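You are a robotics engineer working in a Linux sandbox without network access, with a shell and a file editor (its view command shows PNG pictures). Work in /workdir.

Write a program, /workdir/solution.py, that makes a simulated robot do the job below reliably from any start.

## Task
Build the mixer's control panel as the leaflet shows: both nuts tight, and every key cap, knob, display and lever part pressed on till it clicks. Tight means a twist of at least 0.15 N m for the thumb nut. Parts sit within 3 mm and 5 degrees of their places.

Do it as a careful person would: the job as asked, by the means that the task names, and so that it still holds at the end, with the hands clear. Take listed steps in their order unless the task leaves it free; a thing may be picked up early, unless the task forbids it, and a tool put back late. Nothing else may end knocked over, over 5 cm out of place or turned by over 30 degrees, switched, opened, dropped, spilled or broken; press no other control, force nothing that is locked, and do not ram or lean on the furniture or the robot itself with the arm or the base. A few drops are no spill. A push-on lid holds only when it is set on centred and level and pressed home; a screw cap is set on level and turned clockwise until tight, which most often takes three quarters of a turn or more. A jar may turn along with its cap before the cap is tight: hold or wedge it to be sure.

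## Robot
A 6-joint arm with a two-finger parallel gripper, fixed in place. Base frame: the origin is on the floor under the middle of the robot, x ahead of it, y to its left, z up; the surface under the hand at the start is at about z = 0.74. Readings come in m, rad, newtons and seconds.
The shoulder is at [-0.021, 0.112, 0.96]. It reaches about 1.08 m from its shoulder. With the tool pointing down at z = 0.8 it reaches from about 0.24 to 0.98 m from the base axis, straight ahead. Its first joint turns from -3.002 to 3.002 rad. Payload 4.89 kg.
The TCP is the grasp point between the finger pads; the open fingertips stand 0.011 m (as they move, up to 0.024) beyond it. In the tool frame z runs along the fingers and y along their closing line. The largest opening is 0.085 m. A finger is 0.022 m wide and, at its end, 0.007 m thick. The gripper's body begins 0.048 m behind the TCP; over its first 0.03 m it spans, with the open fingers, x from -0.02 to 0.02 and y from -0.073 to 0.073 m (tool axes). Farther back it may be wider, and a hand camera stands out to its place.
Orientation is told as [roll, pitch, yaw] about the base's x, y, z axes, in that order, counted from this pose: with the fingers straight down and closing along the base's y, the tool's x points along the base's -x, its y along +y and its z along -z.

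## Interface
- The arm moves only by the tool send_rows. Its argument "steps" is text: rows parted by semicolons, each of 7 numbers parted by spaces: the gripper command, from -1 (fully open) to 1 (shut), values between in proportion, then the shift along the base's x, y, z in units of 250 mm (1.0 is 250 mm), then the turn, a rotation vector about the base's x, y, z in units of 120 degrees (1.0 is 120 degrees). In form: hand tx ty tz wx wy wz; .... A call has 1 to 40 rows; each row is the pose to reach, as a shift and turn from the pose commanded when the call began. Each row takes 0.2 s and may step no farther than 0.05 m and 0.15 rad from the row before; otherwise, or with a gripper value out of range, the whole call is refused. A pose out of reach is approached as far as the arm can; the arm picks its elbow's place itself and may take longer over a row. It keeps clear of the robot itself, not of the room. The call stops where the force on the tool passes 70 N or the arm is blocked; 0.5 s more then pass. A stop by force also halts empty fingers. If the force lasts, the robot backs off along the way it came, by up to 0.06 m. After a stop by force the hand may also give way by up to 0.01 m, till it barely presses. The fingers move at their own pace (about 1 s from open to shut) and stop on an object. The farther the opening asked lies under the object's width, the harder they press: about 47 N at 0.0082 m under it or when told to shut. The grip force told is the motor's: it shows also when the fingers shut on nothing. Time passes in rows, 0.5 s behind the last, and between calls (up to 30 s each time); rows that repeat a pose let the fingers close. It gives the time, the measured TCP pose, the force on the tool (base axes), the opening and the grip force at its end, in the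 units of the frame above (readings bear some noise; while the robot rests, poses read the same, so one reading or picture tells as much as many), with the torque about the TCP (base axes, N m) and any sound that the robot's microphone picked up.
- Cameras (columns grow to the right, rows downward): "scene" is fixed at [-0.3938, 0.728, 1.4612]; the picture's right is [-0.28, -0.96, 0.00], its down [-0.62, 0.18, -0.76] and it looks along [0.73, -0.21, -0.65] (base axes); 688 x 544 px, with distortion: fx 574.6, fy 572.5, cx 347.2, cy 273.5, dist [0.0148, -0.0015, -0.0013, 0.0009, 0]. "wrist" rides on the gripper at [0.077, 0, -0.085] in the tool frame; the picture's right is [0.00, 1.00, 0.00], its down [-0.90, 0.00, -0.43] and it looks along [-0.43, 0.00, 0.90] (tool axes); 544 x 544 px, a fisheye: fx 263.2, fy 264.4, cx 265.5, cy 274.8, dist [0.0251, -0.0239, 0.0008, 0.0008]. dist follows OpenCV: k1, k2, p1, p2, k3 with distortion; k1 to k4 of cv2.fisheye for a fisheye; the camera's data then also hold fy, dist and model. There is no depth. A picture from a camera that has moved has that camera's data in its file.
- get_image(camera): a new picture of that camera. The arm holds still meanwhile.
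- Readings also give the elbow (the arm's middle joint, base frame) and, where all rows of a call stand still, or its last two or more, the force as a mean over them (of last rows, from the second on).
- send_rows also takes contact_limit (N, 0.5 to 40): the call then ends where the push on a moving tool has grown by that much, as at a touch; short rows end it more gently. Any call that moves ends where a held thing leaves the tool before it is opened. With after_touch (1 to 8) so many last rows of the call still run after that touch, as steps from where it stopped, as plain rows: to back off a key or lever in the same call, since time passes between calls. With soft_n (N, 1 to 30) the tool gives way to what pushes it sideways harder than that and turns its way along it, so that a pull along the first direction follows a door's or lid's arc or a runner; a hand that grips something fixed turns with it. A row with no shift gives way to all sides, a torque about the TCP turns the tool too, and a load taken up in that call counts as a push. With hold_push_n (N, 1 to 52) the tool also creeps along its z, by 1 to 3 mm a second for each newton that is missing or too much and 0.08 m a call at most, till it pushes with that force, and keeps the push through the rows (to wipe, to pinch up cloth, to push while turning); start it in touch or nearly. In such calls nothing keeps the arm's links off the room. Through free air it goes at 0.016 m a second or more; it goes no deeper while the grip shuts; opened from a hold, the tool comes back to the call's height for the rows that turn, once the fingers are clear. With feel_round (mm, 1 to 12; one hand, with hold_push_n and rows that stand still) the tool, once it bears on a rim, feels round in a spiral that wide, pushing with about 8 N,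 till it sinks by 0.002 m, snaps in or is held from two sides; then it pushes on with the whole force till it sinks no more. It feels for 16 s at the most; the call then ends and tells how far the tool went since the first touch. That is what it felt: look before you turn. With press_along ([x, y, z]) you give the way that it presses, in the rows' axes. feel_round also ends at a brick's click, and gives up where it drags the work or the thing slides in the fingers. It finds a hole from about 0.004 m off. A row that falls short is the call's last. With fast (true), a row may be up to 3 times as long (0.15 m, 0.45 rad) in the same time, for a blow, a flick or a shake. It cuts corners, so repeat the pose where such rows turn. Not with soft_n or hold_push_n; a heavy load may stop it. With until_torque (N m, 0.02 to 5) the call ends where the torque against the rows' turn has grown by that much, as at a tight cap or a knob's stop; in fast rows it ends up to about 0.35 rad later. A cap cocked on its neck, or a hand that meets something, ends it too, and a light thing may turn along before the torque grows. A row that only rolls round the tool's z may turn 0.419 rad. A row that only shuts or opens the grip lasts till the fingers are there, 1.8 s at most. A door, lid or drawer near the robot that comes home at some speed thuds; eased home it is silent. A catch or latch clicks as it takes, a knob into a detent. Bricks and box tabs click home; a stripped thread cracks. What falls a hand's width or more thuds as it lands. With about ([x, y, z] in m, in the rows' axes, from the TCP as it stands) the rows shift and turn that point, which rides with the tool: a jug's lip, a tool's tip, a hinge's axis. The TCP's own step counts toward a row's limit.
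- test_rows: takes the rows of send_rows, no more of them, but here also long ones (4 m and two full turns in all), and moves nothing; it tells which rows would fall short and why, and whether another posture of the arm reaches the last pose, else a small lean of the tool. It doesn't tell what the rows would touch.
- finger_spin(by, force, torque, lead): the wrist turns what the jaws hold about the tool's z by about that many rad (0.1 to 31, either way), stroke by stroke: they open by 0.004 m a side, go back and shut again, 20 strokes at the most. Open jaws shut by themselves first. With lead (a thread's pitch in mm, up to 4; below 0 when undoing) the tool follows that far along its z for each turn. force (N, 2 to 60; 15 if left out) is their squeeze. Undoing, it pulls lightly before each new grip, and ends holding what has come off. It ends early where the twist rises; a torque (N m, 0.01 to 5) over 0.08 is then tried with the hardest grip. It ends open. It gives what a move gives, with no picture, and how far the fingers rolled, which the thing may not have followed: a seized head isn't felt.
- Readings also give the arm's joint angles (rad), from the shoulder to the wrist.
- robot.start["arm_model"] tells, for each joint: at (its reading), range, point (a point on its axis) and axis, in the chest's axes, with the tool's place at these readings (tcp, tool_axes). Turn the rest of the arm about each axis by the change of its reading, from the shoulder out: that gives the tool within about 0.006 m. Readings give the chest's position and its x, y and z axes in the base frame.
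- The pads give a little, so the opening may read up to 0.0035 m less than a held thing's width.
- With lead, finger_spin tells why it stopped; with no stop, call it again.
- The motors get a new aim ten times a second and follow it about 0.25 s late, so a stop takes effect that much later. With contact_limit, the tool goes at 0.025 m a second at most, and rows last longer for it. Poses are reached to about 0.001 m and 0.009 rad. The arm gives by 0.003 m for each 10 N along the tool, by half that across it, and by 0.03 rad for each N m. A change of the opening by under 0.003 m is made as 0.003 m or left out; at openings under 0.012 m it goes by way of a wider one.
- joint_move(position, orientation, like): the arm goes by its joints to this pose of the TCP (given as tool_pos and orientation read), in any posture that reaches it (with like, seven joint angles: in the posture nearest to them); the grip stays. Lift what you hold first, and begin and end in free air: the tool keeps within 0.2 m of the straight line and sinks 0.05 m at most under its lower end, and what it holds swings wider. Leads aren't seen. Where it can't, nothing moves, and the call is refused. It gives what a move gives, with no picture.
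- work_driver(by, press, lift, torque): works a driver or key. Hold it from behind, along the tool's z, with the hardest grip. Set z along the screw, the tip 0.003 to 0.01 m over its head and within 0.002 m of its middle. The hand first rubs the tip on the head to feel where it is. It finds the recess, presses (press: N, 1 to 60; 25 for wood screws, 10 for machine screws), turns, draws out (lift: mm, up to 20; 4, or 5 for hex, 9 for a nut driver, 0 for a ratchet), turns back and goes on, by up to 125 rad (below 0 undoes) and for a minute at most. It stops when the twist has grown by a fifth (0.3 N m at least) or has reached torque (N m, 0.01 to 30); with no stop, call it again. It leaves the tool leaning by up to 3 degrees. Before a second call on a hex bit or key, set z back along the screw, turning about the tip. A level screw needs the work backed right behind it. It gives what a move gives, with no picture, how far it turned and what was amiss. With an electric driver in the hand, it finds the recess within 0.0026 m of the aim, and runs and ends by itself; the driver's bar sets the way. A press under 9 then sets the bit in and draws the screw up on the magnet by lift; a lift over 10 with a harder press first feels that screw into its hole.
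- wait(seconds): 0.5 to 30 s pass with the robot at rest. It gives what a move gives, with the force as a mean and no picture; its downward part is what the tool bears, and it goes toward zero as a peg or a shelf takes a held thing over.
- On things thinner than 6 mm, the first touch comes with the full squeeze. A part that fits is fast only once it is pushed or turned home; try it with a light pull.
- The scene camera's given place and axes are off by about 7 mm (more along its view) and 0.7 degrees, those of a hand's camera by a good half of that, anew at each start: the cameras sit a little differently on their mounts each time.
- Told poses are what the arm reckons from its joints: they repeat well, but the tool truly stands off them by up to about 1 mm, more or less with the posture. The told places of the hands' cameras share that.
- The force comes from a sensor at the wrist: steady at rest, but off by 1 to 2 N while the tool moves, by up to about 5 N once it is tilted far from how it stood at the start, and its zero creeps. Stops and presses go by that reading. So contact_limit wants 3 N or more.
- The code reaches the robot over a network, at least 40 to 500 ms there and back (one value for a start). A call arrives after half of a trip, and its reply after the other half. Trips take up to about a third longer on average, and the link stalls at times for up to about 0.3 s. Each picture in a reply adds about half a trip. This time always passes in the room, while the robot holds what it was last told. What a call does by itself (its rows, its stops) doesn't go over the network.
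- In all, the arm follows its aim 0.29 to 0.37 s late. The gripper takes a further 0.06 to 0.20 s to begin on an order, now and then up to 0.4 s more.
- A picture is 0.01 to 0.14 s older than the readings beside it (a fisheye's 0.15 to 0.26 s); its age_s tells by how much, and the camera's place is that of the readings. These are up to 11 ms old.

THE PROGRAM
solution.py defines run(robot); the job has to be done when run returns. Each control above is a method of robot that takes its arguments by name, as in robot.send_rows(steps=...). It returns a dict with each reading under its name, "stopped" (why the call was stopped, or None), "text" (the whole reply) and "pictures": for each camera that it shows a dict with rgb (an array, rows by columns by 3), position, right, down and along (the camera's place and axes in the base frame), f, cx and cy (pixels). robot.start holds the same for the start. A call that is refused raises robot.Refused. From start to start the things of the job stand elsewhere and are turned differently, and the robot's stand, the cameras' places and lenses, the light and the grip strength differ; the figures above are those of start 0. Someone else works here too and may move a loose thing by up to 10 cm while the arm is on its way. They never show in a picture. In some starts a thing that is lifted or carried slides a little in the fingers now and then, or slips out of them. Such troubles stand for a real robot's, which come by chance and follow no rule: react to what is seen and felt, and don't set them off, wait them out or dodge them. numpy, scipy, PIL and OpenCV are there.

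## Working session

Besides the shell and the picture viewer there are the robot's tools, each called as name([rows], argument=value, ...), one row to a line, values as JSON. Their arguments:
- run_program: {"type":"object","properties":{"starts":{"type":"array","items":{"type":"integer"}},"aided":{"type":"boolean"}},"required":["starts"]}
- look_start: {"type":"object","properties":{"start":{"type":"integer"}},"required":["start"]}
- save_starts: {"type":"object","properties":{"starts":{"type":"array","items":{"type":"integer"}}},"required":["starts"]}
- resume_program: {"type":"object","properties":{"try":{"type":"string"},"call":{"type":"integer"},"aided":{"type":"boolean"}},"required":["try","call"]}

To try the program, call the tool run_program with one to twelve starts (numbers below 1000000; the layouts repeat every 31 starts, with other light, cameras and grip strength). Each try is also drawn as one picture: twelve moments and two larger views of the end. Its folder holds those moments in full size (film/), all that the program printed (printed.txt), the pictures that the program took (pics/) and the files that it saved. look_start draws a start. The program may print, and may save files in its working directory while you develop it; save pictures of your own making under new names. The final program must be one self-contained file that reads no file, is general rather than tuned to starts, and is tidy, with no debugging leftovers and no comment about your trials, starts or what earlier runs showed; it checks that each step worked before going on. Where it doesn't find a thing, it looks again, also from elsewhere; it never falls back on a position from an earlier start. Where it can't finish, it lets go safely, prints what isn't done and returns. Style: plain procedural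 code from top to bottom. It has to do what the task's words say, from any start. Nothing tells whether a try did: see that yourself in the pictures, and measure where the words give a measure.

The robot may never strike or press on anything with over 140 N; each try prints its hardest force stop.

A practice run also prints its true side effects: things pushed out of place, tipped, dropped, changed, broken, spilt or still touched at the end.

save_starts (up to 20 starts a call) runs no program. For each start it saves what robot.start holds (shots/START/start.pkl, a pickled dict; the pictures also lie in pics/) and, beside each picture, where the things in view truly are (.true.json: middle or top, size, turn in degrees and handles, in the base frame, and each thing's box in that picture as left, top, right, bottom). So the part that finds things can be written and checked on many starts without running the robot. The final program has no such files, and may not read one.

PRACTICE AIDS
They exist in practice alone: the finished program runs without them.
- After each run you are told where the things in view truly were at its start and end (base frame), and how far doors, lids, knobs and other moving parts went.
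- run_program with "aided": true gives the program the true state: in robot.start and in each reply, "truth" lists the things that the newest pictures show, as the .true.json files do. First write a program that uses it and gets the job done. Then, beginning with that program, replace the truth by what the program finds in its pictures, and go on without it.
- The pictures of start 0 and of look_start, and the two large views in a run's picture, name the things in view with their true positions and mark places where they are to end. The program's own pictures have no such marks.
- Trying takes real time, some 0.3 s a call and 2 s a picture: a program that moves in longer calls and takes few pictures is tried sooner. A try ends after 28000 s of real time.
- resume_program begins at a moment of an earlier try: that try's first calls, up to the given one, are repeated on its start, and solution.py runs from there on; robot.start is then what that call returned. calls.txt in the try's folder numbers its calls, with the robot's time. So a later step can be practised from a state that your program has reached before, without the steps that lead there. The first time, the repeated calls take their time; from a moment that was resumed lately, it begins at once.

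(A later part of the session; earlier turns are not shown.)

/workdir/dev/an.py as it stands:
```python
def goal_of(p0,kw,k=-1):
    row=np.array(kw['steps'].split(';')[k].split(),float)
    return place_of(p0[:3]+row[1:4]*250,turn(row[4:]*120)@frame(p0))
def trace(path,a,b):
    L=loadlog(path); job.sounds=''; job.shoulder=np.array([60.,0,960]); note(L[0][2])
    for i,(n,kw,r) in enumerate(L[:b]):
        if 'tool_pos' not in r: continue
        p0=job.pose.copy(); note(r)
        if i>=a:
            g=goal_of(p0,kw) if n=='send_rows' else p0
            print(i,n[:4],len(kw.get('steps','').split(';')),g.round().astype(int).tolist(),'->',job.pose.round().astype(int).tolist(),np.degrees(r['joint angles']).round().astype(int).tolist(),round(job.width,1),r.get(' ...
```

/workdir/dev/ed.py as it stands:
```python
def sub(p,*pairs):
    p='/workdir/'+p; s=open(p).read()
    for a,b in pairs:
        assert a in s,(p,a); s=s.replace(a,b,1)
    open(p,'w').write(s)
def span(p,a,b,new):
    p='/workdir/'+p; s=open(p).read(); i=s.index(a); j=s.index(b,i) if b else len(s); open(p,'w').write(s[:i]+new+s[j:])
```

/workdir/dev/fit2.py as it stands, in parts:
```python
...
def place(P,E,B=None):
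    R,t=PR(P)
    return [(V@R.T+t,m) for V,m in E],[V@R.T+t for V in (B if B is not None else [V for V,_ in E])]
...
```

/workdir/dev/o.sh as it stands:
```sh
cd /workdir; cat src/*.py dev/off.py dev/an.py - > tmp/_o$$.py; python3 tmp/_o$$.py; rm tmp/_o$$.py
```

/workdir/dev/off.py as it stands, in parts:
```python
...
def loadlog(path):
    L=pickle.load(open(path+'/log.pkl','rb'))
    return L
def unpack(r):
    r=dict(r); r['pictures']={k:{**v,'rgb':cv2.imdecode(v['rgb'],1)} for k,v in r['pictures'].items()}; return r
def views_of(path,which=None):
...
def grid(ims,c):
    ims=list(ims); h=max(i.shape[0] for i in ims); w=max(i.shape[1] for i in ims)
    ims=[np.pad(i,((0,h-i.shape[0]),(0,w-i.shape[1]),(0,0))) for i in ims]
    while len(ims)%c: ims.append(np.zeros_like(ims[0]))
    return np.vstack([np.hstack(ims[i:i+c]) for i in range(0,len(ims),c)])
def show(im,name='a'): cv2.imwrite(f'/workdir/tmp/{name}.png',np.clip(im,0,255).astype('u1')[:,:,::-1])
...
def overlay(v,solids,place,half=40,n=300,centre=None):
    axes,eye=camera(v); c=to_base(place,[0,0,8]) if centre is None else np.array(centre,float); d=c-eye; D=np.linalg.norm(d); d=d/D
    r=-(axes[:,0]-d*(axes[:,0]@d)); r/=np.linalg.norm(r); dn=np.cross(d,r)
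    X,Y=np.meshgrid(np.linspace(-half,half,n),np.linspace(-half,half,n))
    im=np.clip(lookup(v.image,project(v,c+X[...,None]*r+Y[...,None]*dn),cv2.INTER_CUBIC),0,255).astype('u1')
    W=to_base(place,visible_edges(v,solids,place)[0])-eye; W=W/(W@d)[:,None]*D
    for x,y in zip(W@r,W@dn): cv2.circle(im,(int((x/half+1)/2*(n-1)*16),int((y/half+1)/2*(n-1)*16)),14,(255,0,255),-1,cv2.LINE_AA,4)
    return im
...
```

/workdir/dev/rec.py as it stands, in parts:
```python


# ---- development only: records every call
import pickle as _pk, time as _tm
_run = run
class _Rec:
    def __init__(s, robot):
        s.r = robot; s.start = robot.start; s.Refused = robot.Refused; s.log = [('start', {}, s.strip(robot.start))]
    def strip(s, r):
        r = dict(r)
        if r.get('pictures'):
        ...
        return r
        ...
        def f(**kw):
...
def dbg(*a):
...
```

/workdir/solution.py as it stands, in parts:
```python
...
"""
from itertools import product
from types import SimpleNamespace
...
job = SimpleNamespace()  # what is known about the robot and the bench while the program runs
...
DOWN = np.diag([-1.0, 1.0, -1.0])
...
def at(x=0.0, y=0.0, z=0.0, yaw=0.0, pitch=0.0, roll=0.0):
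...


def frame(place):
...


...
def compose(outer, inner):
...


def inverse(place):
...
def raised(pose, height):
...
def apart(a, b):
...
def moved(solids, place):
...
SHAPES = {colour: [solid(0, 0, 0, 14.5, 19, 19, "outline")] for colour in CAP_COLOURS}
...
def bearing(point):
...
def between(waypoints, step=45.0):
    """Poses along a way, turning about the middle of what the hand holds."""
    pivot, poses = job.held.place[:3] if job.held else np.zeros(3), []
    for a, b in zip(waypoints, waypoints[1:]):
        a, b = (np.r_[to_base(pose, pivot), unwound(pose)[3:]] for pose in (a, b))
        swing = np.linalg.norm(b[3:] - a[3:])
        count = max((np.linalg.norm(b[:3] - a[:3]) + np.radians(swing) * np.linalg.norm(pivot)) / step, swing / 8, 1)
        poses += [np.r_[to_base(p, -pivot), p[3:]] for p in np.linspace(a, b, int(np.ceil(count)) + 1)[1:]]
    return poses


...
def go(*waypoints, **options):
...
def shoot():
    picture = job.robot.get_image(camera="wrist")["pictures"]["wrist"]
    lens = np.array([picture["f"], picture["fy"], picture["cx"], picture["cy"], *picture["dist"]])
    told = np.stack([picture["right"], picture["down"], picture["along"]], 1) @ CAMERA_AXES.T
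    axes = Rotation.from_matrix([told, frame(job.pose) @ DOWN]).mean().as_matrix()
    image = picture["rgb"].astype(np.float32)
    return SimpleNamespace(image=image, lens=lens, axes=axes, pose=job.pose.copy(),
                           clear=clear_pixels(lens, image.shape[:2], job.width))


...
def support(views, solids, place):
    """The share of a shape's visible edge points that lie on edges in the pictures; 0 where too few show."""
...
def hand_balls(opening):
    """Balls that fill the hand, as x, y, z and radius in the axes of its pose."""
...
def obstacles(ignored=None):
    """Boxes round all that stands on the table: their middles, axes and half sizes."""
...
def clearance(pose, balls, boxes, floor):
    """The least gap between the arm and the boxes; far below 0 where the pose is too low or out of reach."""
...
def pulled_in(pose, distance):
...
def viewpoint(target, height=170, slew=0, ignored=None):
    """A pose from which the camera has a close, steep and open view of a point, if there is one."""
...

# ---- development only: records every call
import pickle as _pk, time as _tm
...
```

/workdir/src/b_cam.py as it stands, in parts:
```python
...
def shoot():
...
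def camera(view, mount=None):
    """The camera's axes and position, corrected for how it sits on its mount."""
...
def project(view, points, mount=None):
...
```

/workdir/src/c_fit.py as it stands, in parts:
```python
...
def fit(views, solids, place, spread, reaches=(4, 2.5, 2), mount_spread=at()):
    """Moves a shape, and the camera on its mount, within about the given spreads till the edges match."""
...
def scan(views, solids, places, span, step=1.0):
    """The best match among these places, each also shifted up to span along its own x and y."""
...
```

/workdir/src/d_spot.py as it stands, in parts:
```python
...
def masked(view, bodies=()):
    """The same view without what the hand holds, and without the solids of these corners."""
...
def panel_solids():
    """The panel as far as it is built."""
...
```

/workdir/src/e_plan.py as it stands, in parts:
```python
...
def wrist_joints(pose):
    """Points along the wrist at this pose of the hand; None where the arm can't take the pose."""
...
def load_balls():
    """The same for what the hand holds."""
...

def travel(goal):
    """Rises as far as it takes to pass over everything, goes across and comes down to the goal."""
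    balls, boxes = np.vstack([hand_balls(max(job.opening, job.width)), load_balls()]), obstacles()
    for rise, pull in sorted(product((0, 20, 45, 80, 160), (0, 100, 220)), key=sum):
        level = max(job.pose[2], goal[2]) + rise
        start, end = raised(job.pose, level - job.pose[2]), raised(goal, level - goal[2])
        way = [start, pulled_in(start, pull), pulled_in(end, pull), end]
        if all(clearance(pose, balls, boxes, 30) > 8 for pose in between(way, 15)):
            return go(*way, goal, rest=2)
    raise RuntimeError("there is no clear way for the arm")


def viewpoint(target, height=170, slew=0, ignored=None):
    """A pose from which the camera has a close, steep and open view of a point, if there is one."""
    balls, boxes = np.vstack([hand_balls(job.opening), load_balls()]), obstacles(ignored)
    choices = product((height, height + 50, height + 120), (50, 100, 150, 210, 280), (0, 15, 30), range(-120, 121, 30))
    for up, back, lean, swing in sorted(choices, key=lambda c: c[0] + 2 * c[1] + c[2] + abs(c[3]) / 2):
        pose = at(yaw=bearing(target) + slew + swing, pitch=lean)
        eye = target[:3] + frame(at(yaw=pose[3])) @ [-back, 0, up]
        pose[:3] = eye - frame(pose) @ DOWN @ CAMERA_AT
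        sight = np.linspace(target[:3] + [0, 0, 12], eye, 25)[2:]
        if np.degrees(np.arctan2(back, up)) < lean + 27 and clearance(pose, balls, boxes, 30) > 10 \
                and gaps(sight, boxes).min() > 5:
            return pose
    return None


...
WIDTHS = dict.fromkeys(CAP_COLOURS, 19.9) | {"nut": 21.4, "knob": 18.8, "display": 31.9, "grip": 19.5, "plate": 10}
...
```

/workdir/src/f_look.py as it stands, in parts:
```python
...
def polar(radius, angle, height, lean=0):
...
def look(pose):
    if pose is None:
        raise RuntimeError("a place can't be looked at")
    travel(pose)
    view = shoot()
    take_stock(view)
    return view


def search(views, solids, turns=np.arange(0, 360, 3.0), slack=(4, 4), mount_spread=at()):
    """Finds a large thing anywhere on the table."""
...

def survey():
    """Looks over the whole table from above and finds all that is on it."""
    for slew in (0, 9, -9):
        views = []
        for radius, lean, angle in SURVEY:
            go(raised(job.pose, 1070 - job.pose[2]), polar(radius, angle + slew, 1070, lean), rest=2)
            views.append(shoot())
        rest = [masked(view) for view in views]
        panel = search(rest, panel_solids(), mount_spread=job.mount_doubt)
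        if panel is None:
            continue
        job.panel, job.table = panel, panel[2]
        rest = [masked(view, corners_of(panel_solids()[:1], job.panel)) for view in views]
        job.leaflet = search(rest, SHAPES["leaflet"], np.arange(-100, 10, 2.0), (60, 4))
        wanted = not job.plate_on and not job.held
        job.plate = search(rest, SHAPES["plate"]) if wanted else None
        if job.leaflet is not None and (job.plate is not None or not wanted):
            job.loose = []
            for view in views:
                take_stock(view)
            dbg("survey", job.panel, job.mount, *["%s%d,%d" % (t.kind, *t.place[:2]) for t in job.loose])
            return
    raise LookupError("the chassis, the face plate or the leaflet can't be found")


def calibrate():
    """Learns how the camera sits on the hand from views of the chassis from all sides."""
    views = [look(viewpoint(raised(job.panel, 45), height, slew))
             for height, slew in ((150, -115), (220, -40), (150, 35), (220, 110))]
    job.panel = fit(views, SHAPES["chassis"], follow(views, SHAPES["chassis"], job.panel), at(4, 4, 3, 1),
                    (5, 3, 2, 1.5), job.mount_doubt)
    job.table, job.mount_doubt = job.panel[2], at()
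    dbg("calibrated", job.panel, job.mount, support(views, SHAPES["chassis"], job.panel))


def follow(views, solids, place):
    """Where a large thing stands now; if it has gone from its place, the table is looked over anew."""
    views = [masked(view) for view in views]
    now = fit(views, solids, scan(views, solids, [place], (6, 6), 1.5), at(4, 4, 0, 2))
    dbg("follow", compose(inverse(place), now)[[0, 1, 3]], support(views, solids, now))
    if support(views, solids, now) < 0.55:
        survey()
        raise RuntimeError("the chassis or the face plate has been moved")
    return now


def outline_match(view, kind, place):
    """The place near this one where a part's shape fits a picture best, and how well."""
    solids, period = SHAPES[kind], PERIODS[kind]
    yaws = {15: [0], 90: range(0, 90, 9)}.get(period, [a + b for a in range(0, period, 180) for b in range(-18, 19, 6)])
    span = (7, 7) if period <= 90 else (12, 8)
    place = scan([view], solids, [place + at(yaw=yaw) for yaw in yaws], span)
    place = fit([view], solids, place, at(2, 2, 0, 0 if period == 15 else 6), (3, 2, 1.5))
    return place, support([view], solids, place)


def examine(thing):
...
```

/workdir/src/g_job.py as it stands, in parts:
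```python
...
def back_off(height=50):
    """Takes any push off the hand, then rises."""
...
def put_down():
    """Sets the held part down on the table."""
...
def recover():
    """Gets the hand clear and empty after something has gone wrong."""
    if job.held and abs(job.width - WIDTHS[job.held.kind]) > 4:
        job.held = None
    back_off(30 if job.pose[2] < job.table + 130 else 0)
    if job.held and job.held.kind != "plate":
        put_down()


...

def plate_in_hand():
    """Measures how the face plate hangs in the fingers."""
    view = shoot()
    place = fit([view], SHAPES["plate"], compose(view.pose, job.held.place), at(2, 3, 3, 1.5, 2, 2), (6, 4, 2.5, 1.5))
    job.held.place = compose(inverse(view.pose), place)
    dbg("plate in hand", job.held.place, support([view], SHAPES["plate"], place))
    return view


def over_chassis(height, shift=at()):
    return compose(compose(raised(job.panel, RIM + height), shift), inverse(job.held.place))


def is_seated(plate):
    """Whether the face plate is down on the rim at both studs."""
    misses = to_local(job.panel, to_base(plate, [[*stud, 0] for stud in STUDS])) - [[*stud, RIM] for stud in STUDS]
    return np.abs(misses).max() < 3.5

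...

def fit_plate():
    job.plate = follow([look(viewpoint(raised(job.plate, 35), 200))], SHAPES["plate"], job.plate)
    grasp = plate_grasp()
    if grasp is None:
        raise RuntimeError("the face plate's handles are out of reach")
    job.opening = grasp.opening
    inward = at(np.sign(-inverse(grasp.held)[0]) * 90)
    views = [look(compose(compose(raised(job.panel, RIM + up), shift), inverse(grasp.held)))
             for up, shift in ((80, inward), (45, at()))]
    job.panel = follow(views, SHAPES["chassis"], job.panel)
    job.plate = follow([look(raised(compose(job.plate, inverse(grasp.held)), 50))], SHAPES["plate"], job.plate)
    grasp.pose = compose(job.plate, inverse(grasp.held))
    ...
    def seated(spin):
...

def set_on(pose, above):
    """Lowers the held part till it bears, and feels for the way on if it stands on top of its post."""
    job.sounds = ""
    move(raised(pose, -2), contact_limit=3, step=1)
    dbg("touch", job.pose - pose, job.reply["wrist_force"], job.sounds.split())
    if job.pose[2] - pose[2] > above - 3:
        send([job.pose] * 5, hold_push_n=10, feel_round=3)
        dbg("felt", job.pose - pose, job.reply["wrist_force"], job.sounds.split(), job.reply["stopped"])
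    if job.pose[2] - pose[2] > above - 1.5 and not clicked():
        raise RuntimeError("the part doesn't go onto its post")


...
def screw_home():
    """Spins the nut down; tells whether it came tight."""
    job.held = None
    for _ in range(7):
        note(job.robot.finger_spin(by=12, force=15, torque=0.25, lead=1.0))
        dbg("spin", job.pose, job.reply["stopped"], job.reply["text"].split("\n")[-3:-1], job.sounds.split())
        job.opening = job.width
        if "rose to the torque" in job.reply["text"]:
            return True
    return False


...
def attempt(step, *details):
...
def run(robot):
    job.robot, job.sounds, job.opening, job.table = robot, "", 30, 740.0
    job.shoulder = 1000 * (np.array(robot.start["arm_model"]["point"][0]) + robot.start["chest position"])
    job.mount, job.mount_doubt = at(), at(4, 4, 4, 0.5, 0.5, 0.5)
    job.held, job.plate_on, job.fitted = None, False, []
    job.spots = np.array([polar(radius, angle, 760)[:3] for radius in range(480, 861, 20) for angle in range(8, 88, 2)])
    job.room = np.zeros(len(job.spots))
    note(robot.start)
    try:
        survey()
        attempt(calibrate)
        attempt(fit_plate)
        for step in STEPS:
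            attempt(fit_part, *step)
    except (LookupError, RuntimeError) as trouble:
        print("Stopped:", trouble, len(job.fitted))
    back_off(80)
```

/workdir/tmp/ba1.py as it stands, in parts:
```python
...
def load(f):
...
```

View /workdir/tmp/a.png

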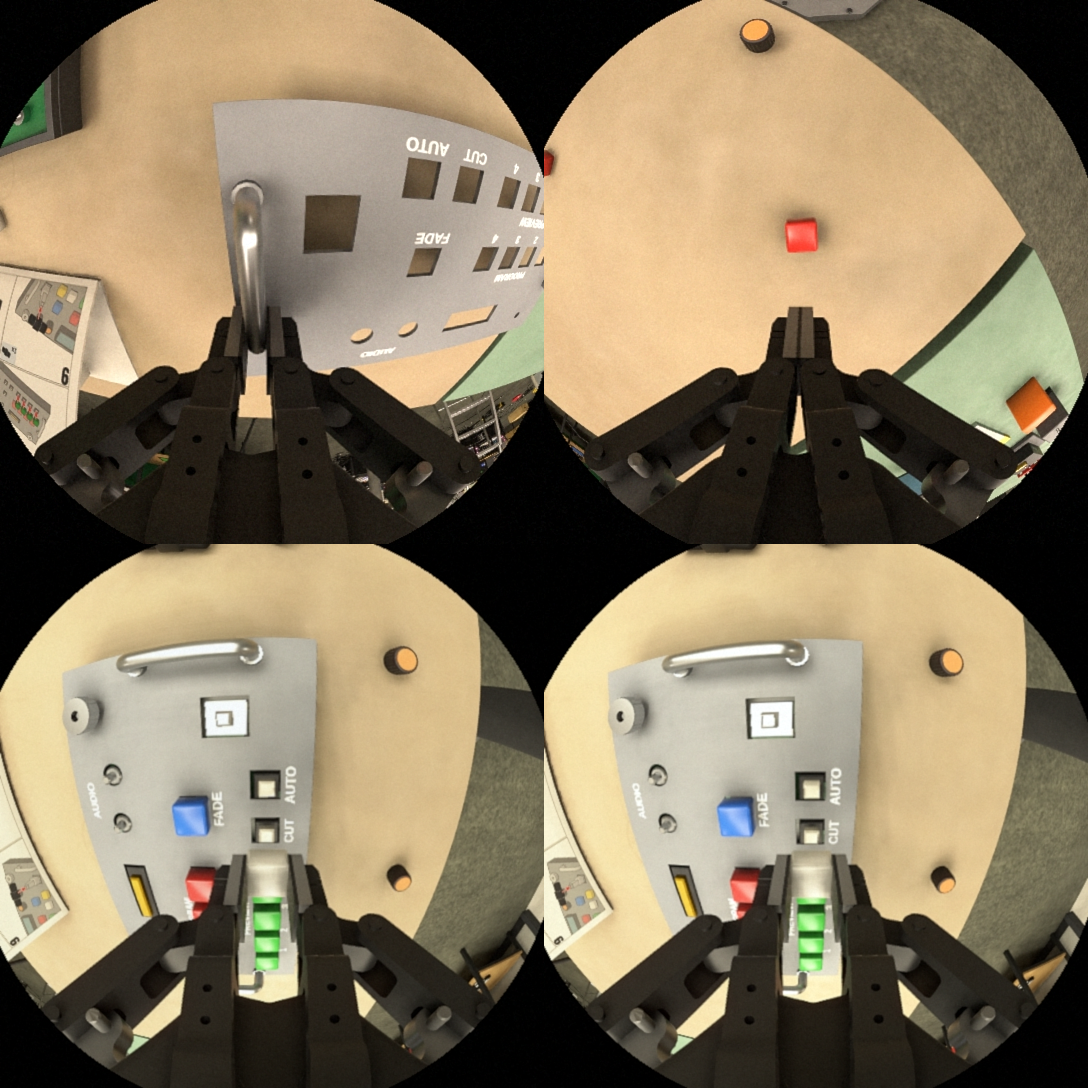

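```bash
cd /workdir; cat >> dev/an.py <<'E'
class Halt(BaseException): pass
def replay(path,upto,src=None):
    """runs the try's own program on its recorded replies; returns its namespace just before call upto"""
    L=loadlog(path); text=open(src or path+'/solution.py').read().split('# ---- development only')[0]; ns={'dbg':lambda *a:None}; exec(text,ns); k=[0]
    def answer(**kw):
        k[0]+=1
        if k[0]>=upto: raise Halt
        r=L[k[0]][2]; return unpack(r) if r.get('pictures') else r
    rb=SimpleNamespace(start=unpack(L[0][2]),Refused=KeyError,send_rows=answer,get_image=answer,finger_spin=answer,wait=answer)
    try: ns['run'](rb)
    except Halt: pass
    return ns
def adopt(ns):
    vars(job).update(vars(ns['job']))
def save_state(path,upto):
    import os
    f='/workdir/tmp/state_%s_%d.pkl'%(path.split('/')[-1],upto)
    if not os.path.exists(f):
        j=dict(vars(replay(path,upto)['job'])); j.pop('robot'); j.pop('reply'); pickle.dump(j,open(f,'wb'))
    vars(job).update(pickle.load(open(f,'rb')))
def one_view(path,call):
    keep=dict(vars(job)); v=views_of(path,[call])[0]; vars(job).update(keep); return v
E
dev/o.sh <<'E'
save_state('runs/016_start2',254)
print([(t.kind,t.place[:2].round().tolist(),round(t.fineness,1),t.doubts) for t in job.loose], job.leaflet.round())
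t=[t for t in job.loose if t.kind=='green'][0]; g=viewpoint(t.place,175,ignored=t); print(g.round(),job.pose.round())
balls=hand_balls(30); B=obstacles()
for pull in (0,100,220):
    a=raised(job.pose,max(0,g[2]-job.pose[2])); b=raised(g,a[2]-g[2]); print([int(clearance(p,balls,B,30)) for p in between([a,pulled_in(a,pull),pulled_in(b,pull),b],40)])
ims=[]
for c in (243,227,93,59):
    save_state('runs/016_start1',c); v=one_view('runs/016_start1',c); e=compose(v.pose,job.held.place); S=SHAPES[job.held.kind]
    print(c,[round(support([v],S,compose(e,at(d))),2) for d in range(-4,7)]); ims.append(overlay(v,S,e,25,280))
show(grid(ims,4))
E
```

```text
Trying again: a move fell short: stopped in row 9: the held thing left the tool; the commanded pose is now the measured one
Trying again: a move fell short: out of reach
Trying again: a move fell short: out of reach
Trying again: there is no clear way for the arm
[('blue', [720.0, 431.0], np.float32(1.4), 0), ('knob', [530.0, 331.0], np.float32(1.0), 0), ('stem', [614.0, 304.0], np.float32(1.4), 0), ('grip', [685.0, 259.0], np.float32(1.1), 0), ('yellow', [706.0, 150.0], np.float32(0.6), 0), ('knob', [179.0, 641.0], np.float32(0.6), 0), ('green', [886.0, 319.0], np.float32(1.0), 0), ('white', [664.0, 647.0], np.float32(0.6), 0), ('display', [957.0, 273.0], np.float32(0.5), 0)] [761. 615. 739. -48.  -0.   0.]
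[912. 315. 829.  -9.   0.   0.] [508. 533. 842. -42.   0.   0.]
[28, 28, 36, 32, 15, 15, 37, 65, 80, 92, 70, 64, -100, -100]
[28, 45, 67, 59, 52, 47, 37, 28, 37, 66, 65, 68, 83, 79, 65, 64, -100]
[28, 50, 74, 106, 138, 149, 118, 89, 68, 60, 60, 61, 61, 61, 59, 59, 62, 79, 85, 67, 64, -100]
243 [np.float64(0.67), np.float64(0.83), np.float64(0.36), np.float64(0.18), np.float64(0.45), np.float64(0.82), np.float64(0.09), np.float64(0.4), np.float64(0.7), np.float64(0.82), np.float64(0.64)]
227 [np.float64(0.5), np.float64(0.75), np.float64(0.45), np.float64(0.0), np.float64(1.0), np.float64(0.91), np.float64(0.64), np.float64(0.4), np.float64(0.36), np.float64(0.64), np.float64(0.73)]
93 [np.float64(0.58), np.float64(0.33), np.float64(0.45), np.float64(0.0), np.float64(1.0), np.float64(0.64), np.float64(0.0), np.float64(0.5), np.float64(0.4), np.float64(0.45), np.float64(0.09)]
59 [np.float64(0.18), np.float64(0.13), np.float64(0.18), np.float64(0.26), np.float64(0.82), np.float64(0.74), np.float64(0.11), np.float64(0.11), np.float64(0.26), np.float64(0.18), np.float64(0.05)]
```

View /workdir/tmp/a.png

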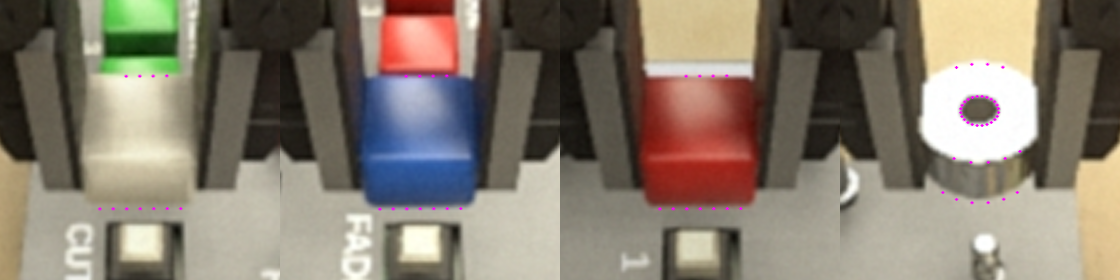

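```bash
cd /workdir; python3 - <<'E'
exec(open('/workdir/dev/ed.py').read())
span('src/e_plan.py','def travel(','def viewpoint(','''def travel(goal):
    """Rises as far as it takes to pass over everything, goes across and comes down to the goal."""
    balls, boxes = np.vstack([hand_balls(max(job.opening, job.width)), load_balls()]), obstacles()
    for rise, pull in sorted(product((0, 15, 30, 50, 80, 130, 200), (0, 100, 220)), key=sum):
        level = min(job.pose[2], goal[2]) + rise
        start, end = (pulled_in(raised(pose, max(level - pose[2], 0)), pull) for pose in (job.pose, goal))
        legs = between([job.pose, start], 15) + between([goal, end], 15) if pull else []
        if all(clearance(pose, balls, boxes, 30) > 8 for pose in [start, *between([start, end], 15)]) \\
                and all(clearance(pose, balls, boxes, 20) > 0 for pose in legs):
            return go(start, end, goal, rest=2)
    raise RuntimeError("there is no clear way for the arm")


''')
sub('src/a_core.py',('''swing / 8, 1)
''','''swing / 8, 0.001)
'''),('''    for a, b in zip(waypoints, waypoints[1:]):
''','''    for a, b in pairwise(waypoints):
'''),('from itertools import product','from itertools import pairwise, product'))
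sub('src/f_look.py',('''            go(raised(job.pose, 1070 - job.pose[2]), polar(radius, angle + slew, 1070, lean), rest=2)
''','''            pose = polar(radius, angle + slew, 1070, lean)
            if job.leaflet is None:
                go(raised(job.pose, 1070 - job.pose[2]), pose, rest=2)
            else:
                travel(pose)
'''),('''        job.leaflet = search(rest, SHAPES["leaflet"], np.arange(-100, 10, 2.0), (60, 4))
''','''        if job.leaflet is None:
            job.leaflet = search(rest, SHAPES["leaflet"], np.arange(-100, 10, 2.0), (60, 4))
'''),('''for t in job.loose])
            return
''','''for t in job.loose])
            return views
'''))
span('src/f_look.py','def calibrate(','def outline_match(','''def calibrate():
    """Learns how the camera sits on the hand from views of the chassis from all sides, near and far."""
    views = survey()
    balls, boxes = hand_balls(job.opening), obstacles()
    for slew, lean, side in ((-120, 0, 0), (-60, -25, 0), (0, 22, 0), (0, 0, -22), (50, 0, 22), (110, 0, 0)):
        pose = at(*job.panel[:2], job.table + 200, bearing(job.panel) + slew, lean, side)
        pose[:3] -= frame(pose) @ DOWN @ [50, 0, 0] - 200 * np.r_[frame(pose)[:2, 2], 0]
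        if clearance(pose, balls, boxes, 30) > 20:
            views.append(look(pose))
    solids = SHAPES["chassis"]
    job.panel = fit(views, solids, job.panel, at(4, 4, 2, 1), (6, 4, 2.5, 1.5), job.mount_doubt)
    dbg("calibrated", len(views), job.panel, job.mount, support(views[7:], solids, job.panel))
    if support(views[7:], solids, job.panel) < 0.8 or abs(job.panel[2] - job.table) > 4:
        raise RuntimeError("the views of the chassis don't agree")
    job.table, job.mount_doubt = job.panel[2], at()


def follow(views, solids, place):
    """Where a large thing stands now; if it has gone from its place, the table is looked over anew."""
    views = [masked(view) for view in views]
    for span, yaws in ((4, [0]), (24, range(-12, 13, 2))):
        now = scan(views, solids, [place + at(yaw=yaw) for yaw in yaws], (span, span), 2)
        now = fit(views, solids, now, at(4, 4, 0, 2))
        dbg("follow", compose(inverse(place), now)[[0, 1, 3]], support(views, solids, now))
        if support(views, solids, now) > 0.65:
            return now
    survey()
    raise RuntimeError("the chassis or the face plate has been moved")


''')
span('src/g_job.py','def plate_in_hand(','def over_chassis(','''def plate_in_hand():
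    """Measures how the face plate hangs in the fingers."""
    view, pinched = shoot(), at(*inverse(job.held.place)[:2], 15)
    solids = moved(SHAPES["plate"], inverse(pinched))
    usual = compose(compose(view.pose, job.held.place), pinched)
    best = 0, usual
    for swings in ([at()], [at(yaw=a, pitch=b, roll=c) for a, b, c in product((-2, 0, 2), (-2, 0, 2), range(-15, 16, 3))]):
        if best[0] < 0.85:
            place = scan([view], solids, [compose(usual, swing) for swing in swings], (0, 5))
            for _ in range(2):
                place = fit([view], solids, place, at(1, 3, 3, 1.5, 2, 4), (6, 4, 2.5, 1.5))
            best = max(best, (support([view], solids, place), place), key=lambda entry: entry[0])
    job.held.place = compose(inverse(view.pose), compose(best[1], inverse(pinched)))
    dbg("plate in hand", job.held.place, best[0])


''')
span('src/g_job.py','''    view = shoot()
    job.panel = follow([view], panel_solids(), job.panel)
    solids, expected''','def set_on(','''    high = shoot()
    job.panel = follow([high], panel_solids(), job.panel)
    go(raised(seated(spin), above + 12), rest=2)
    low = shoot()
    job.panel = follow([high, low], panel_solids(), job.panel)
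    if has_slid([high, SimpleNamespace(**{**vars(high), "image": low.image})]):
        raise RuntimeError("the part has slid in the fingers")
    return seated(spin)


def has_slid(views):
    """Whether pictures with different backgrounds clearly show the held part away from where it was gripped."""
    solids, usual = SHAPES[job.held.kind], compose(views[0].pose, job.held.place)
    places = [fit(views, solids, scan(views, solids, [usual], (span, 0), 0.5), at(0.5), (2, 1.5)) for span in (1, 9)]
    near, far = (support(views, solids, place) for place in places)
    dbg("in hand", [round(compose(inverse(usual), p)[0], 1) for p in places], near, far, job.width)
    return near < 0.4 or (apart(places[1], usual) > 2.5 and far > near + 0.25)


''')
sub('src/g_job.py',('''    if job.held and abs(job.width - WIDTHS[job.held.kind]) > 4:
        job.held = None
    back_off(30 if job.pose[2] < job.table + 130 else 0)
    if job.held and job.held.kind != "plate":
        put_down()
''','''    lost = job.held and abs(job.width - WIDTHS[job.held.kind]) > 4
    if lost:
        where, job.held, job.opening = compose(job.pose, job.held.place), None, 30
    back_off(30 if job.pose[2] < job.table + 130 else 0)
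    if lost:
        for slew in (0, 90):
            look(viewpoint(at(*where[:2], job.table + 45), 200, slew))
        dbg("LOST", where, *["%s%d,%d" % (t.kind, *t.place[:2]) for t in job.loose if apart(t.place, where) < 150])
    if job.held and job.held.kind != "plate":
        put_down()
'''),('        survey()\n        attempt(calibrate)','        attempt(calibrate)'),
('job.held, job.plate_on, job.fitted = None, False, []','job.held, job.leaflet, job.plate_on, job.fitted = None, None, False, []'),
('torque=0.25','torque=0.22'),
('''def fit_plate():
''','''def fit_plate():
    if job.plate is None:
        survey()
'''),('job.reply["text"].split("\\n")[-3:-1]','job.reply.get("fingers rolled"), job.reply["moment"]'))
E
dev/o.sh <<'E'
job.shoulder=np.array([60.,0,960]); job.table=740.; job.panel=at(500,550,740)
for slew, lean, side in ((-120, 0, 0), (-60, -25, 0), (0, 22, 0), (0, 0, -22), (50, 0, 22), (110, 0, 0)):
    pose = at(*job.panel[:2], job.table + 200, bearing(job.panel) + slew, lean, side)
    pose[:3] -= frame(pose) @ DOWN @ [50, 0, 0] - 200 * np.r_[frame(pose)[:2, 2], 0]
    v=SimpleNamespace(pose=pose,axes=frame(pose)@DOWN,lens=np.array([263,264,265,275,0,0,0,0.])); job.mount=at()
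    print(pose.round(),wrist_joints(pose) is not None,project(v,np.array([[500,550,775.]])).round(),camera(v)[1].round())
p='runs/016_start2'
for c in (36,40):
    save_state(p,c); v=one_view(p,c); shoot0=shoot; shoot=lambda:v; t0=time.time(); print(job.held.place.round(1)); plate_in_hand(); print(time.time()-t0); shoot=shoot0
E
```

```text
[518. 503. 940. -69.   0.   0.] True [[265. 186.]] [ 490.  575. 1025.]
[628. 530. 919.  -9. -25.   0.] True [[265. 178.]] [ 595.  536. 1028.]
[482. 528. 959.  51.  22.   0.] True [[265. 192.]] [ 418.  447. 1009.]
[473. 636. 940.  51.   0. -22.] True [[257. 185.]] [ 400.  596. 1019.]
[564. 614. 940. 101.   0.  22.] True [[273. 185.]] [ 610.  545. 1019.]
[453. 566. 940. 161.   0.   0.] True [[265. 186.]] [ 526.  541. 1025.]
[-18.4 130.  -29.9 -90.   -0.  -12. ]
plate in hand [-24.33, 128.27, -35.81, -87.77, 2.58, -11.81] 0.97
0.775883674621582
[-18.3 127.8 -28.5 -91.    1.3 -14. ]
plate in hand [-26.49, 127.86, -35.62, -86.76, 2.41, -11.16] 0.95
0.7821135520935059
```

```bash
cd /workdir; sed -i 's/job.table + 200, bearing(job.panel) + slew/job.table + 165, bearing(job.panel) + slew/; s/- 200 \* np.r_\[frame(pose)/- 165 * np.r_[frame(pose)/' src/f_look.py; cat src/*.py dev/rec.py > solution.py; python3 -c "import ast;ast.parse(open('/workdir/solution.py').read())"
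```

```text
(no output)
```

run_program(starts=[3,4,5,6,7,8,9,10])

```text
start 3: the program ran to its end; ended at 1160 s after 430 calls; force stops 0; side effects: none; picture: runs/017_start3/film.png
truly, at the start (base frame, m): panel chassis middle [0.479, 0.522, 0.764], turned 36.0 degrees; face plate middle [0.347, 0.955, 0.756], turned -152.0 degrees; thumb nut middle [0.439, 0.724, 0.748], turned 154.0 degrees; thumb nut middle [0.739, 0.362, 0.748], turned -176.0 degrees; red key cap middle [0.335, 0.727, 0.747], turned -32.0 degrees; red key cap middle [0.107, 0.727, 0.747], turned -109.0 degrees; red key cap middle [0.513, 0.764, 0.747], turned 119.0 degrees; red key cap middle [0.254, 0.757, 0.747], turned 106.0 degrees; green key cap middle [0.689, 0.604, 0.747], turned -144.0 degrees; green key cap middle [0.732, 0.3, 0.747], turned 108.0 degrees; green key cap middle [0.938, 0.374, 0.747], turned 174.0 degrees; green key cap middle [0.763, 0.585, 0.747], turned 117.0 degrees; white key cap middle [0.799, 0.535, 0.747], turned -80.0 degrees; yellow key cap middle [0.652, 0.448, 0.747], turned 135.0 degrees; blue key cap middle [0.67, 0.528, 0.747], turned 92.0 degrees; audio knob middle [0.349, 0.638, 0.749], turned -79.0 degrees
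truly, at the end (base frame, m): panel chassis middle [0.478, 0.522, 0.764], turned 36.0 degrees; face plate middle [0.479, 0.522, 0.789], turned 36.0 degrees; thumb nut middle [0.532, 0.633, 0.784], turned 115.0 degrees; thumb nut middle [0.357, 0.505, 0.784], turned 44.0 degrees; red key cap middle [0.429, 0.476, 0.785], turned -54.0 degrees; red key cap middle [0.406, 0.46, 0.785], turned -144.0 degrees; red key cap middle [0.474, 0.509, 0.785], turned 126.0 degrees; red key cap middle [0.452, 0.493, 0.785], turned 36.0 degrees; green key cap middle [0.455, 0.441, 0.785], turned -144.0 degrees; green key cap middle [0.432, 0.424, 0.785], turned 126.0 degrees; green key cap middle [0.5, 0.474, 0.785], turned -144.0 degrees; green key cap middle [0.478, 0.457, 0.785], turned 126.0 degrees; white key cap middle [0.53, 0.495, 0.785], turned -54.0 degrees; yellow key cap middle [0.554, 0.513, 0.785], turned 126.0 degrees; blue key cap middle [0.516, 0.54, 0.785], turned 126.0 degrees; audio knob middle [0.477, 0.578, 0.786], turned -103.0 degrees
Trying again: the grasp missed
calls 431 real s 1985 in calls 1898

start 4: the program ran to its end; ended at 1112 s after 392 calls; force stops 0; side effects: none; picture: runs/017_start4/film.png
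truly, at the start (base frame, m): panel chassis middle [0.389, 0.573, 0.764], turned -45.0 degrees; face plate middle [0.218, 0.871, 0.756], turned -40.0 degrees; thumb nut middle [0.471, 0.725, 0.748], turned -51.0 degrees; thumb nut middle [0.641, 0.434, 0.748], turned -136.0 degrees; red key cap middle [0.107, 0.67, 0.747], turned -137.0 degrees; red key cap middle [0.122, 0.76, 0.747], turned -161.0 degrees; red key cap middle [0.177, 0.704, 0.747], turned 173.0 degrees; red key cap middle [0.187, 0.612, 0.747], turned -63.0 degrees; green key cap middle [0.482, 0.288, 0.747], turned 119.0 degrees; green key cap middle [0.522, 0.426, 0.747], turned 120.0 degrees; green key cap middle [0.428, 0.346, 0.747], turned -37.0 degrees; green key cap middle [0.269, 0.53, 0.747], turned -59.0 degrees; white key cap middle [0.236, 0.475, 0.747], turned -11.0 degrees; yellow key cap middle [0.575, 0.237, 0.747], turned 65.0 degrees; blue key cap middle [0.528, 0.643, 0.747], turned -121.0 degrees; audio knob middle [0.348, 0.419, 0.749], turned 68.0 degrees
truly, at the end (base frame, m): panel chassis middle [0.389, 0.573, 0.764], turned -45.0 degrees; face plate middle [0.39, 0.573, 0.789], turned -45.0 degrees; thumb nut middle [0.506, 0.538, 0.784], turned -173.0 degrees; thumb nut middle [0.353, 0.69, 0.784], turned -35.0 degrees; red key cap middle [0.336, 0.615, 0.785], turned -45.0 degrees; red key cap middle [0.376, 0.575, 0.785], turned -134.0 degrees; red key cap middle [0.356, 0.595, 0.785], turned -135.0 degrees; red key cap middle [0.316, 0.635, 0.785], turned -45.0 degrees; green key cap middle [0.305, 0.584, 0.785], turned -135.0 degrees; green key cap middle [0.344, 0.544, 0.785], turned -135.0 degrees; green key cap middle [0.285, 0.603, 0.785], turned 45.0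 degrees; green key cap middle [0.325, 0.564, 0.785], turned 45.0 degrees; white key cap middle [0.371, 0.518, 0.785], turned 45.0 degrees; yellow key cap middle [0.392, 0.497, 0.785], turned 136.0 degrees; blue key cap middle [0.412, 0.538, 0.785], turned -45.0 degrees; audio knob middle [0.444, 0.583, 0.786], turned 145.0 degrees
calls 393 real s 1962 in calls 1879

start 5: the program ran to its end; ended at 1072 s after 416 calls; force stops 0; side effects: none; picture: runs/017_start5/film.png
truly, at the start (base frame, m): panel chassis middle [0.33, 0.562, 0.764], turned 50.0 degrees; face plate middle [0.179, 0.872, 0.756], turned -62.0 degrees; thumb nut middle [0.783, 0.517, 0.748], turned -7.0 degrees; thumb nut middle [0.449, 0.47, 0.748], turned 165.0 degrees; red key cap middle [0.105, 0.643, 0.747], turned 123.0 degrees; red key cap middle [0.016, 0.69, 0.747], turned 92.0 degrees; red key cap middle [0.129, 0.712, 0.747], turned -156.0 degrees; red key cap middle [0.008, 0.757, 0.747], turned 89.0 degrees; green key cap middle [0.61, 0.327, 0.747], turned 61.0 degrees; green key cap middle [0.523, 0.637, 0.747], turned 111.0 degrees; green key cap middle [0.517, 0.572, 0.747], turned -51.0 degrees; green key cap middle [0.642, 0.274, 0.747], turned 48.0 degrees; white key cap middle [0.413, 0.285, 0.747], turned -11.0 degrees; yellow key cap middle [0.556, 0.515, 0.747], turned 69.0 degrees; blue key cap middle [0.547, 0.426, 0.747], turned 175.0 degrees; audio knob middle [0.4, 0.424, 0.749], turned 163.0 degrees
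truly, at the end (base frame, m): panel chassis middle [0.33, 0.562, 0.764], turned 50.0 degrees; face plate middle [0.331, 0.562, 0.789], turned 50.0 degrees; thumb nut middle [0.355, 0.682, 0.784], turned 0.0 degrees; yellow key cap middle [0.406, 0.571, 0.785], turned 50.0 degrees; audio knob middle [0.337, 0.642, 0.786], turned 96.0 degrees; lever stem middle [0.556, 0.127, 0.748], turned 168.0 degrees; lever grip middle [0.621, 0.477, 0.75], turned -113.0 degrees
Trying again: the grasp missed
Trying again: a move fell short: stopped in row 14: the held thing left the tool; the commanded pose is now the measured one
Trying again: a move fell short: stopped in row 16: the held thing left the tool; the commanded pose is now the measured one
Stopped: no upright stem part can be found 16
calls 417 real s 1783 in calls 1672

start 6: the program ran to its end; ended at 763 s after 252 calls; force stops 0; side effects: none; picture: runs/017_start6/film.png
truly, at the start (base frame, m): panel chassis middle [0.53, 0.502, 0.764], turned -45.0 degrees; face plate middle [0.322, 0.864, 0.756], turned -44.0 degrees; thumb nut middle [0.386, 0.356, 0.748], turned -100.0 degrees; thumb nut middle [0.666, 0.362, 0.748], turned -167.0 degrees; red key cap middle [0.331, 0.592, 0.747], turned 138.0 degrees; red key cap middle [0.42, 0.646, 0.747], turned 88.0 degrees; red key cap middle [0.418, 0.418, 0.747], turned -50.0 degrees; red key cap middle [0.588, 0.627, 0.747], turned 130.0 degrees; green key cap middle [0.682, 0.593, 0.747], turned 48.0 degrees; green key cap middle [0.62, 0.327, 0.747], turned 141.0 degrees; green key cap middle [0.91, 0.318, 0.747], turned 15.0 degrees; green key cap middle [0.536, 0.282, 0.747], turned 6.0 degrees; white key cap middle [0.501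, 0.31, 0.747], turned -13.0 degrees; yellow key cap middle [0.696, 0.421, 0.747], turned -22.0 degrees; blue key cap middle [0.377, 0.442, 0.747], turned -101.0 degrees; audio knob middle [0.539, 0.668, 0.749], turned 33.0 degrees
truly, at the end (base frame, m): panel chassis middle [0.53, 0.502, 0.764], turned -45.0 degrees; face plate middle [0.53, 0.502, 0.789], turned -45.0 degrees; thumb nut middle [0.648, 0.467, 0.784], turned 142.0 degrees; thumb nut middle [0.495, 0.619, 0.784], turned 127.0 degrees; red key cap middle [0.477, 0.544, 0.785], turned 45.0 degrees; red key cap middle [0.497, 0.524, 0.785], turned -45.0 degrees; red key cap middle [0.457, 0.563, 0.785], turned -135.0 degrees; red key cap middle [0.517, 0.504, 0.785], turned 45.0 degrees; green key cap middle [0.446, 0.513, 0.785], turned -45.0 degrees; green key cap middle [0.426, 0.532, 0.785], turned -45.0 degrees; green key cap middle [0.774, 0.253, 0.75], turned -153.0 degrees; green key cap middle [0.553, 0.191, 0.747], turned 8.0 degrees; white key cap middle [0.501, 0.31, 0.747], turned -13.0 degrees; yellow key cap middle [0.696, 0.421, 0.747], turned -22.0 degrees; blue key cap middle [0.377, 0.442, 0.747], turned -101.0 degrees; audio knob middle [0.539, 0.668, 0.749], turned 33.0 degrees
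Trying again: the grasp missed
Trying again: a move fell short: stopped in row 8: the held thing left the tool; the commanded pose is now the measured one
Trying again: the grasp missed
Trying again: the grasp missed
Trying again: the grasp missed
Trying again: the grasp missed
Stopped: it went wrong too often 8
calls 253 real s 1365 in calls 1289

start 7: the program ran to its end; ended at 1206 s after 440 calls; force stops 0; side effects: none; picture: runs/017_start7/film.png
truly, at the start (base frame, m): panel chassis middle [0.48, 0.611, 0.764], turned 44.0 degrees; face plate middle [0.356, 0.897, 0.756], turned 64.0 degrees; thumb nut middle [0.564, 0.486, 0.748], turned 84.0 degrees; thumb nut middle [0.573, 0.537, 0.748], turned 41.0 degrees; red key cap middle [0.189, 0.599, 0.747], turned 151.0 degrees; red key cap middle [0.182, 0.782, 0.747], turned -24.0 degrees; red key cap middle [0.366, 0.437, 0.747], turned 130.0 degrees; red key cap middle [0.246, 0.542, 0.747], turned -128.0 degrees; green key cap middle [0.774, 0.461, 0.747], turned 148.0 degrees; green key cap middle [0.647, 0.588, 0.747], turned -176.0 degrees; green key cap middle [0.696, 0.182, 0.747], turned -145.0 degrees; green key cap middle [0.645, 0.415, 0.747], turned -16.0 degrees; white key cap middle [0.919, 0.371, 0.747], turned 41.0 degrees; yellow key cap middle [0.736, 0.34, 0.747], turned 95.0 degrees; blue key cap middle [0.592, 0.376, 0.747], turned -145.0 degrees; audio knob middle [0.445, 0.322, 0.749], turned -8.0 degrees
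truly, at the end (base frame, m): panel chassis middle [0.48, 0.61, 0.764], turned 44.0 degrees; face plate middle [0.48, 0.61, 0.789], turned 44.0 degrees; thumb nut middle [0.361, 0.578, 0.784], turned 68.0 degrees; thumb nut middle [0.518, 0.727, 0.784], turned -36.0 degrees; red key cap middle [0.457, 0.578, 0.785], turned 134.0 degrees; red key cap middle [0.477, 0.597, 0.785], turned -47.0 degrees; red key cap middle [0.416, 0.539, 0.785], turned 134.0 degrees; red key cap middle [0.437, 0.558, 0.785], turned -136.0 degrees; green key cap middle [0.508, 0.565, 0.785], turned 134.0 degrees; green key cap middle [0.487, 0.546, 0.785], turned -136.0 degrees; green key cap middle [0.447, 0.507, 0.785], turned -136.0 degrees; green key cap middle [0.467, 0.526, 0.785], turned -46.0 degrees; white key cap middle [0.534, 0.591, 0.785], turned 44.0 degrees; yellow key cap middle [0.556, 0.611, 0.785], turned 133.0 degrees; blue key cap middle [0.515, 0.633, 0.785], turned -136.0 degrees; audio knob middle [0.471, 0.666, 0.786], turned -11.0 degrees
Trying again: a move fell short: stopped in row 4: the held thing left the tool; the commanded pose is now the measured one
Trying again: a move fell short: stopped in row 3: the held thing left the tool; the commanded pose is now the measured one
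calls 441 real s 1979 in calls 1876

start 8: the program ran to its end; ended at 1131 s after 424 calls; force stops 0; side effects: none; picture: runs/017_start8/film.png
truly, at the start (base frame, m): panel chassis middle [0.512, 0.5, 0.764], turned -42.0 degrees; face plate middle [0.356, 0.798, 0.756], turned -132.0 degrees; thumb nut middle [0.766, 0.304, 0.748], turned 160.0 degrees; thumb nut middle [0.73, 0.177, 0.748], turned -177.0 degrees; red key cap middle [0.317, 0.467, 0.747], turned 45.0 degrees; red key cap middle [0.52, 0.723, 0.747], turned 43.0 degrees; red key cap middle [0.386, 0.446, 0.747], turned -178.0 degrees; red key cap middle [0.14, 0.617, 0.747], turned 1.0 degrees; green key cap middle [0.665, 0.295, 0.747], turned -27.0 degrees; green key cap middle [0.792, 0.205, 0.747], turned -85.0 degrees; green key cap middle [0.718, 0.484, 0.747], turned -21.0 degrees; green key cap middle [0.479, 0.326, 0.747], turned -39.0 degrees; white key cap middle [0.839, 0.414, 0.747], turned 68.0 degrees; yellow key cap middle [0.596, 0.171, 0.747], turned 103.0 degrees; blue key cap middle [0.88, 0.387, 0.747], turned 49.0 degrees; audio knob middle [0.247, 0.572, 0.749], turned -76.0 degrees
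truly, at the end (base frame, m): panel chassis middle [0.512, 0.5, 0.764], turned -42.0 degrees; face plate middle [0.512, 0.499, 0.789], turned -42.0 degrees; thumb nut middle [0.631, 0.471, 0.784], turned 15.0 degrees; thumb nut middle [0.47, 0.615, 0.784], turned 97.0 degrees; red key cap middle [0.436, 0.557, 0.785], turned -42.0 degrees; red key cap middle [0.498, 0.501, 0.785], turned -41.0 degrees; red key cap middle [0.456, 0.538, 0.785], turned 48.0 degrees; red key cap middle [0.477, 0.52, 0.785], turned -132.0 degrees; green key cap middle [0.427, 0.506, 0.785], turned -132.0 degrees; green key cap middle [0.448, 0.487, 0.785], turned -132.0 degrees; green key cap middle [0.469, 0.468, 0.785], turned -132.0 degrees; green key cap middle [0.406, 0.524, 0.785], turned 138.0 degrees; white key cap middle [0.496, 0.444, 0.785], turned -42.0 degrees; yellow key cap middle [0.519, 0.424, 0.785], turned 48.0 degrees; blue key cap middle [0.537, 0.466, 0.785], turned -41.0 degrees; audio knob middle [0.592, 0.49, 0.786], turned 166.0 degrees
Trying again: a move fell short: stopped in row 9: the held thing left the tool; the commanded pose is now the measured one
calls 425 real s 1921 in calls 1836

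start 9: the program ran to its end; ended at 1157 s after 414 calls; force stops 0; side effects: none; picture: runs/017_start9/film.png
truly, at the start (base frame, m): panel chassis middle [0.596, 0.572, 0.764], turned -44.0 degrees; face plate middle [0.393, 0.855, 0.756], turned -66.0 degrees; thumb nut middle [0.386, 0.552, 0.748], turned 52.0 degrees; thumb nut middle [0.67, 0.672, 0.748], turned -153.0 degrees; red key cap middle [0.372, 0.609, 0.747], turned -9.0 degrees; red key cap middle [0.298, 0.717, 0.747], turned 21.0 degrees; red key cap middle [0.507, 0.479, 0.747], turned -109.0 degrees; red key cap middle [0.184, 0.787, 0.747], turned -31.0 degrees; green key cap middle [0.797, 0.592, 0.747], turned -103.0 degrees; green key cap middle [0.856, 0.397, 0.747], turned -5.0 degrees; green key cap middle [0.673, 0.394, 0.747], turned 69.0 degrees; green key cap middle [0.754, 0.304, 0.747], turned -140.0 degrees; white key cap middle [0.764, 0.475, 0.747], turned 106.0 degrees; yellow key cap middle [0.73, 0.376, 0.747], turned 175.0 degrees; blue key cap middle [0.551, 0.401, 0.747], turned -94.0 degrees; audio knob middle [0.516, 0.428, 0.749], turned -118.0 degrees
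truly, at the end (base frame, m): panel chassis middle [0.595, 0.571, 0.764], turned -44.0 degrees; face plate middle [0.595, 0.571, 0.789], turned -44.0 degrees; thumb nut middle [0.558, 0.688, 0.784], turned -130.0 degrees; thumb nut middle [0.713, 0.538, 0.784], turned 102.0 degrees; red key cap middle [0.542, 0.612, 0.785], turned -134.0 degrees; red key cap middle [0.562, 0.593, 0.785], turned -134.0 degrees; red key cap middle [0.522, 0.632, 0.785], turned 136.0 degrees; red key cap middle [0.582, 0.573, 0.785], turned -134.0 degrees; green key cap middle [0.551, 0.542, 0.785], turned 136.0 degrees; green key cap middle [0.531, 0.561, 0.785], turned -44.0 degrees; green key cap middle [0.491, 0.6, 0.785], turned 46.0 degrees; green key cap middle [0.511, 0.581, 0.785], turned 136.0 degrees; white key cap middle [0.578, 0.516, 0.785], turned 46.0 degrees; yellow key cap middle [0.599, 0.495, 0.785], turned 136.0 degrees; blue key cap middle [0.619, 0.537, 0.785], turned -134.0 degrees; audio knob middle [0.65, 0.582, 0.786], turned 150.0 degrees
calls 415 real s 1952 in calls 1868

start 10: the program ran to its end; ended at 947 s after 293 calls; force stops 0; side effects: none; picture: runs/017_start10/film.png
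truly, at the start (base frame, m): panel chassis middle [0.479, 0.582, 0.764], turned -54.0 degrees; face plate middle [0.347, 0.928, 0.756], turned 38.0 degrees; thumb nut middle [0.362, 0.514, 0.748], turned 37.0 degrees; thumb nut middle [0.822, 0.283, 0.748], turned -164.0 degrees; red key cap middle [0.235, 0.721, 0.747], turned -36.0 degrees; red key cap middle [0.211, 0.536, 0.747], turned 149.0 degrees; red key cap middle [0.074, 0.78, 0.747], turned -128.0 degrees; red key cap middle [0.263, 0.569, 0.747], turned -84.0 degrees; green key cap middle [0.792, 0.247, 0.747], turned -123.0 degrees; green key cap middle [0.455, 0.271, 0.747], turned -60.0 degrees; green key cap middle [0.639, 0.39, 0.747], turned -9.0 degrees; green key cap middle [0.585, 0.398, 0.747], turned -20.0 degrees; white key cap middle [0.724, 0.33, 0.747], turned -36.0 degrees; yellow key cap middle [0.668, 0.47, 0.747], turned -110.0 degrees; blue key cap middle [0.895, 0.381, 0.747], turned -97.0 degrees; audio knob middle [0.325, 0.472, 0.749], turned -142.0 degrees
truly, at the end (base frame, m): panel chassis middle [0.479, 0.582, 0.764], turned -54.0 degrees; face plate middle [0.478, 0.581, 0.789], turned -54.0 degrees; thumb nut middle [0.461, 0.703, 0.784], turned 93.0 degrees; thumb nut middle [0.589, 0.529, 0.784], turned 121.0 degrees; red key cap middle [0.449, 0.608, 0.785], turned 36.0 degrees; red key cap middle [0.416, 0.653, 0.785], turned -144.0 degrees; red key cap middle [0.466, 0.586, 0.785], turned -54.0 degrees; red key cap middle [0.433, 0.631, 0.785], turned -53.0 degrees; green key cap middle [0.414, 0.582, 0.785], turned -54.0 degrees; green key cap middle [0.455, 0.271, 0.747], turned -60.0 degrees; green key cap middle [0.397, 0.605, 0.785], turned 126.0 degrees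; green key cap middle [0.381, 0.627, 0.785], turned 36.0 degrees; white key cap middle [0.724, 0.33, 0.747], turned -36.0 degrees; yellow key cap middle [0.668, 0.47, 0.747], turned -110.0 degrees; blue key cap middle [0.895, 0.381, 0.747], turned -97.0 degrees; audio knob middle [0.314, 0.545, 0.749], turned -171.0 degrees
Stopped: no green part can be found 9
calls 294 real s 1547 in calls 1439
```

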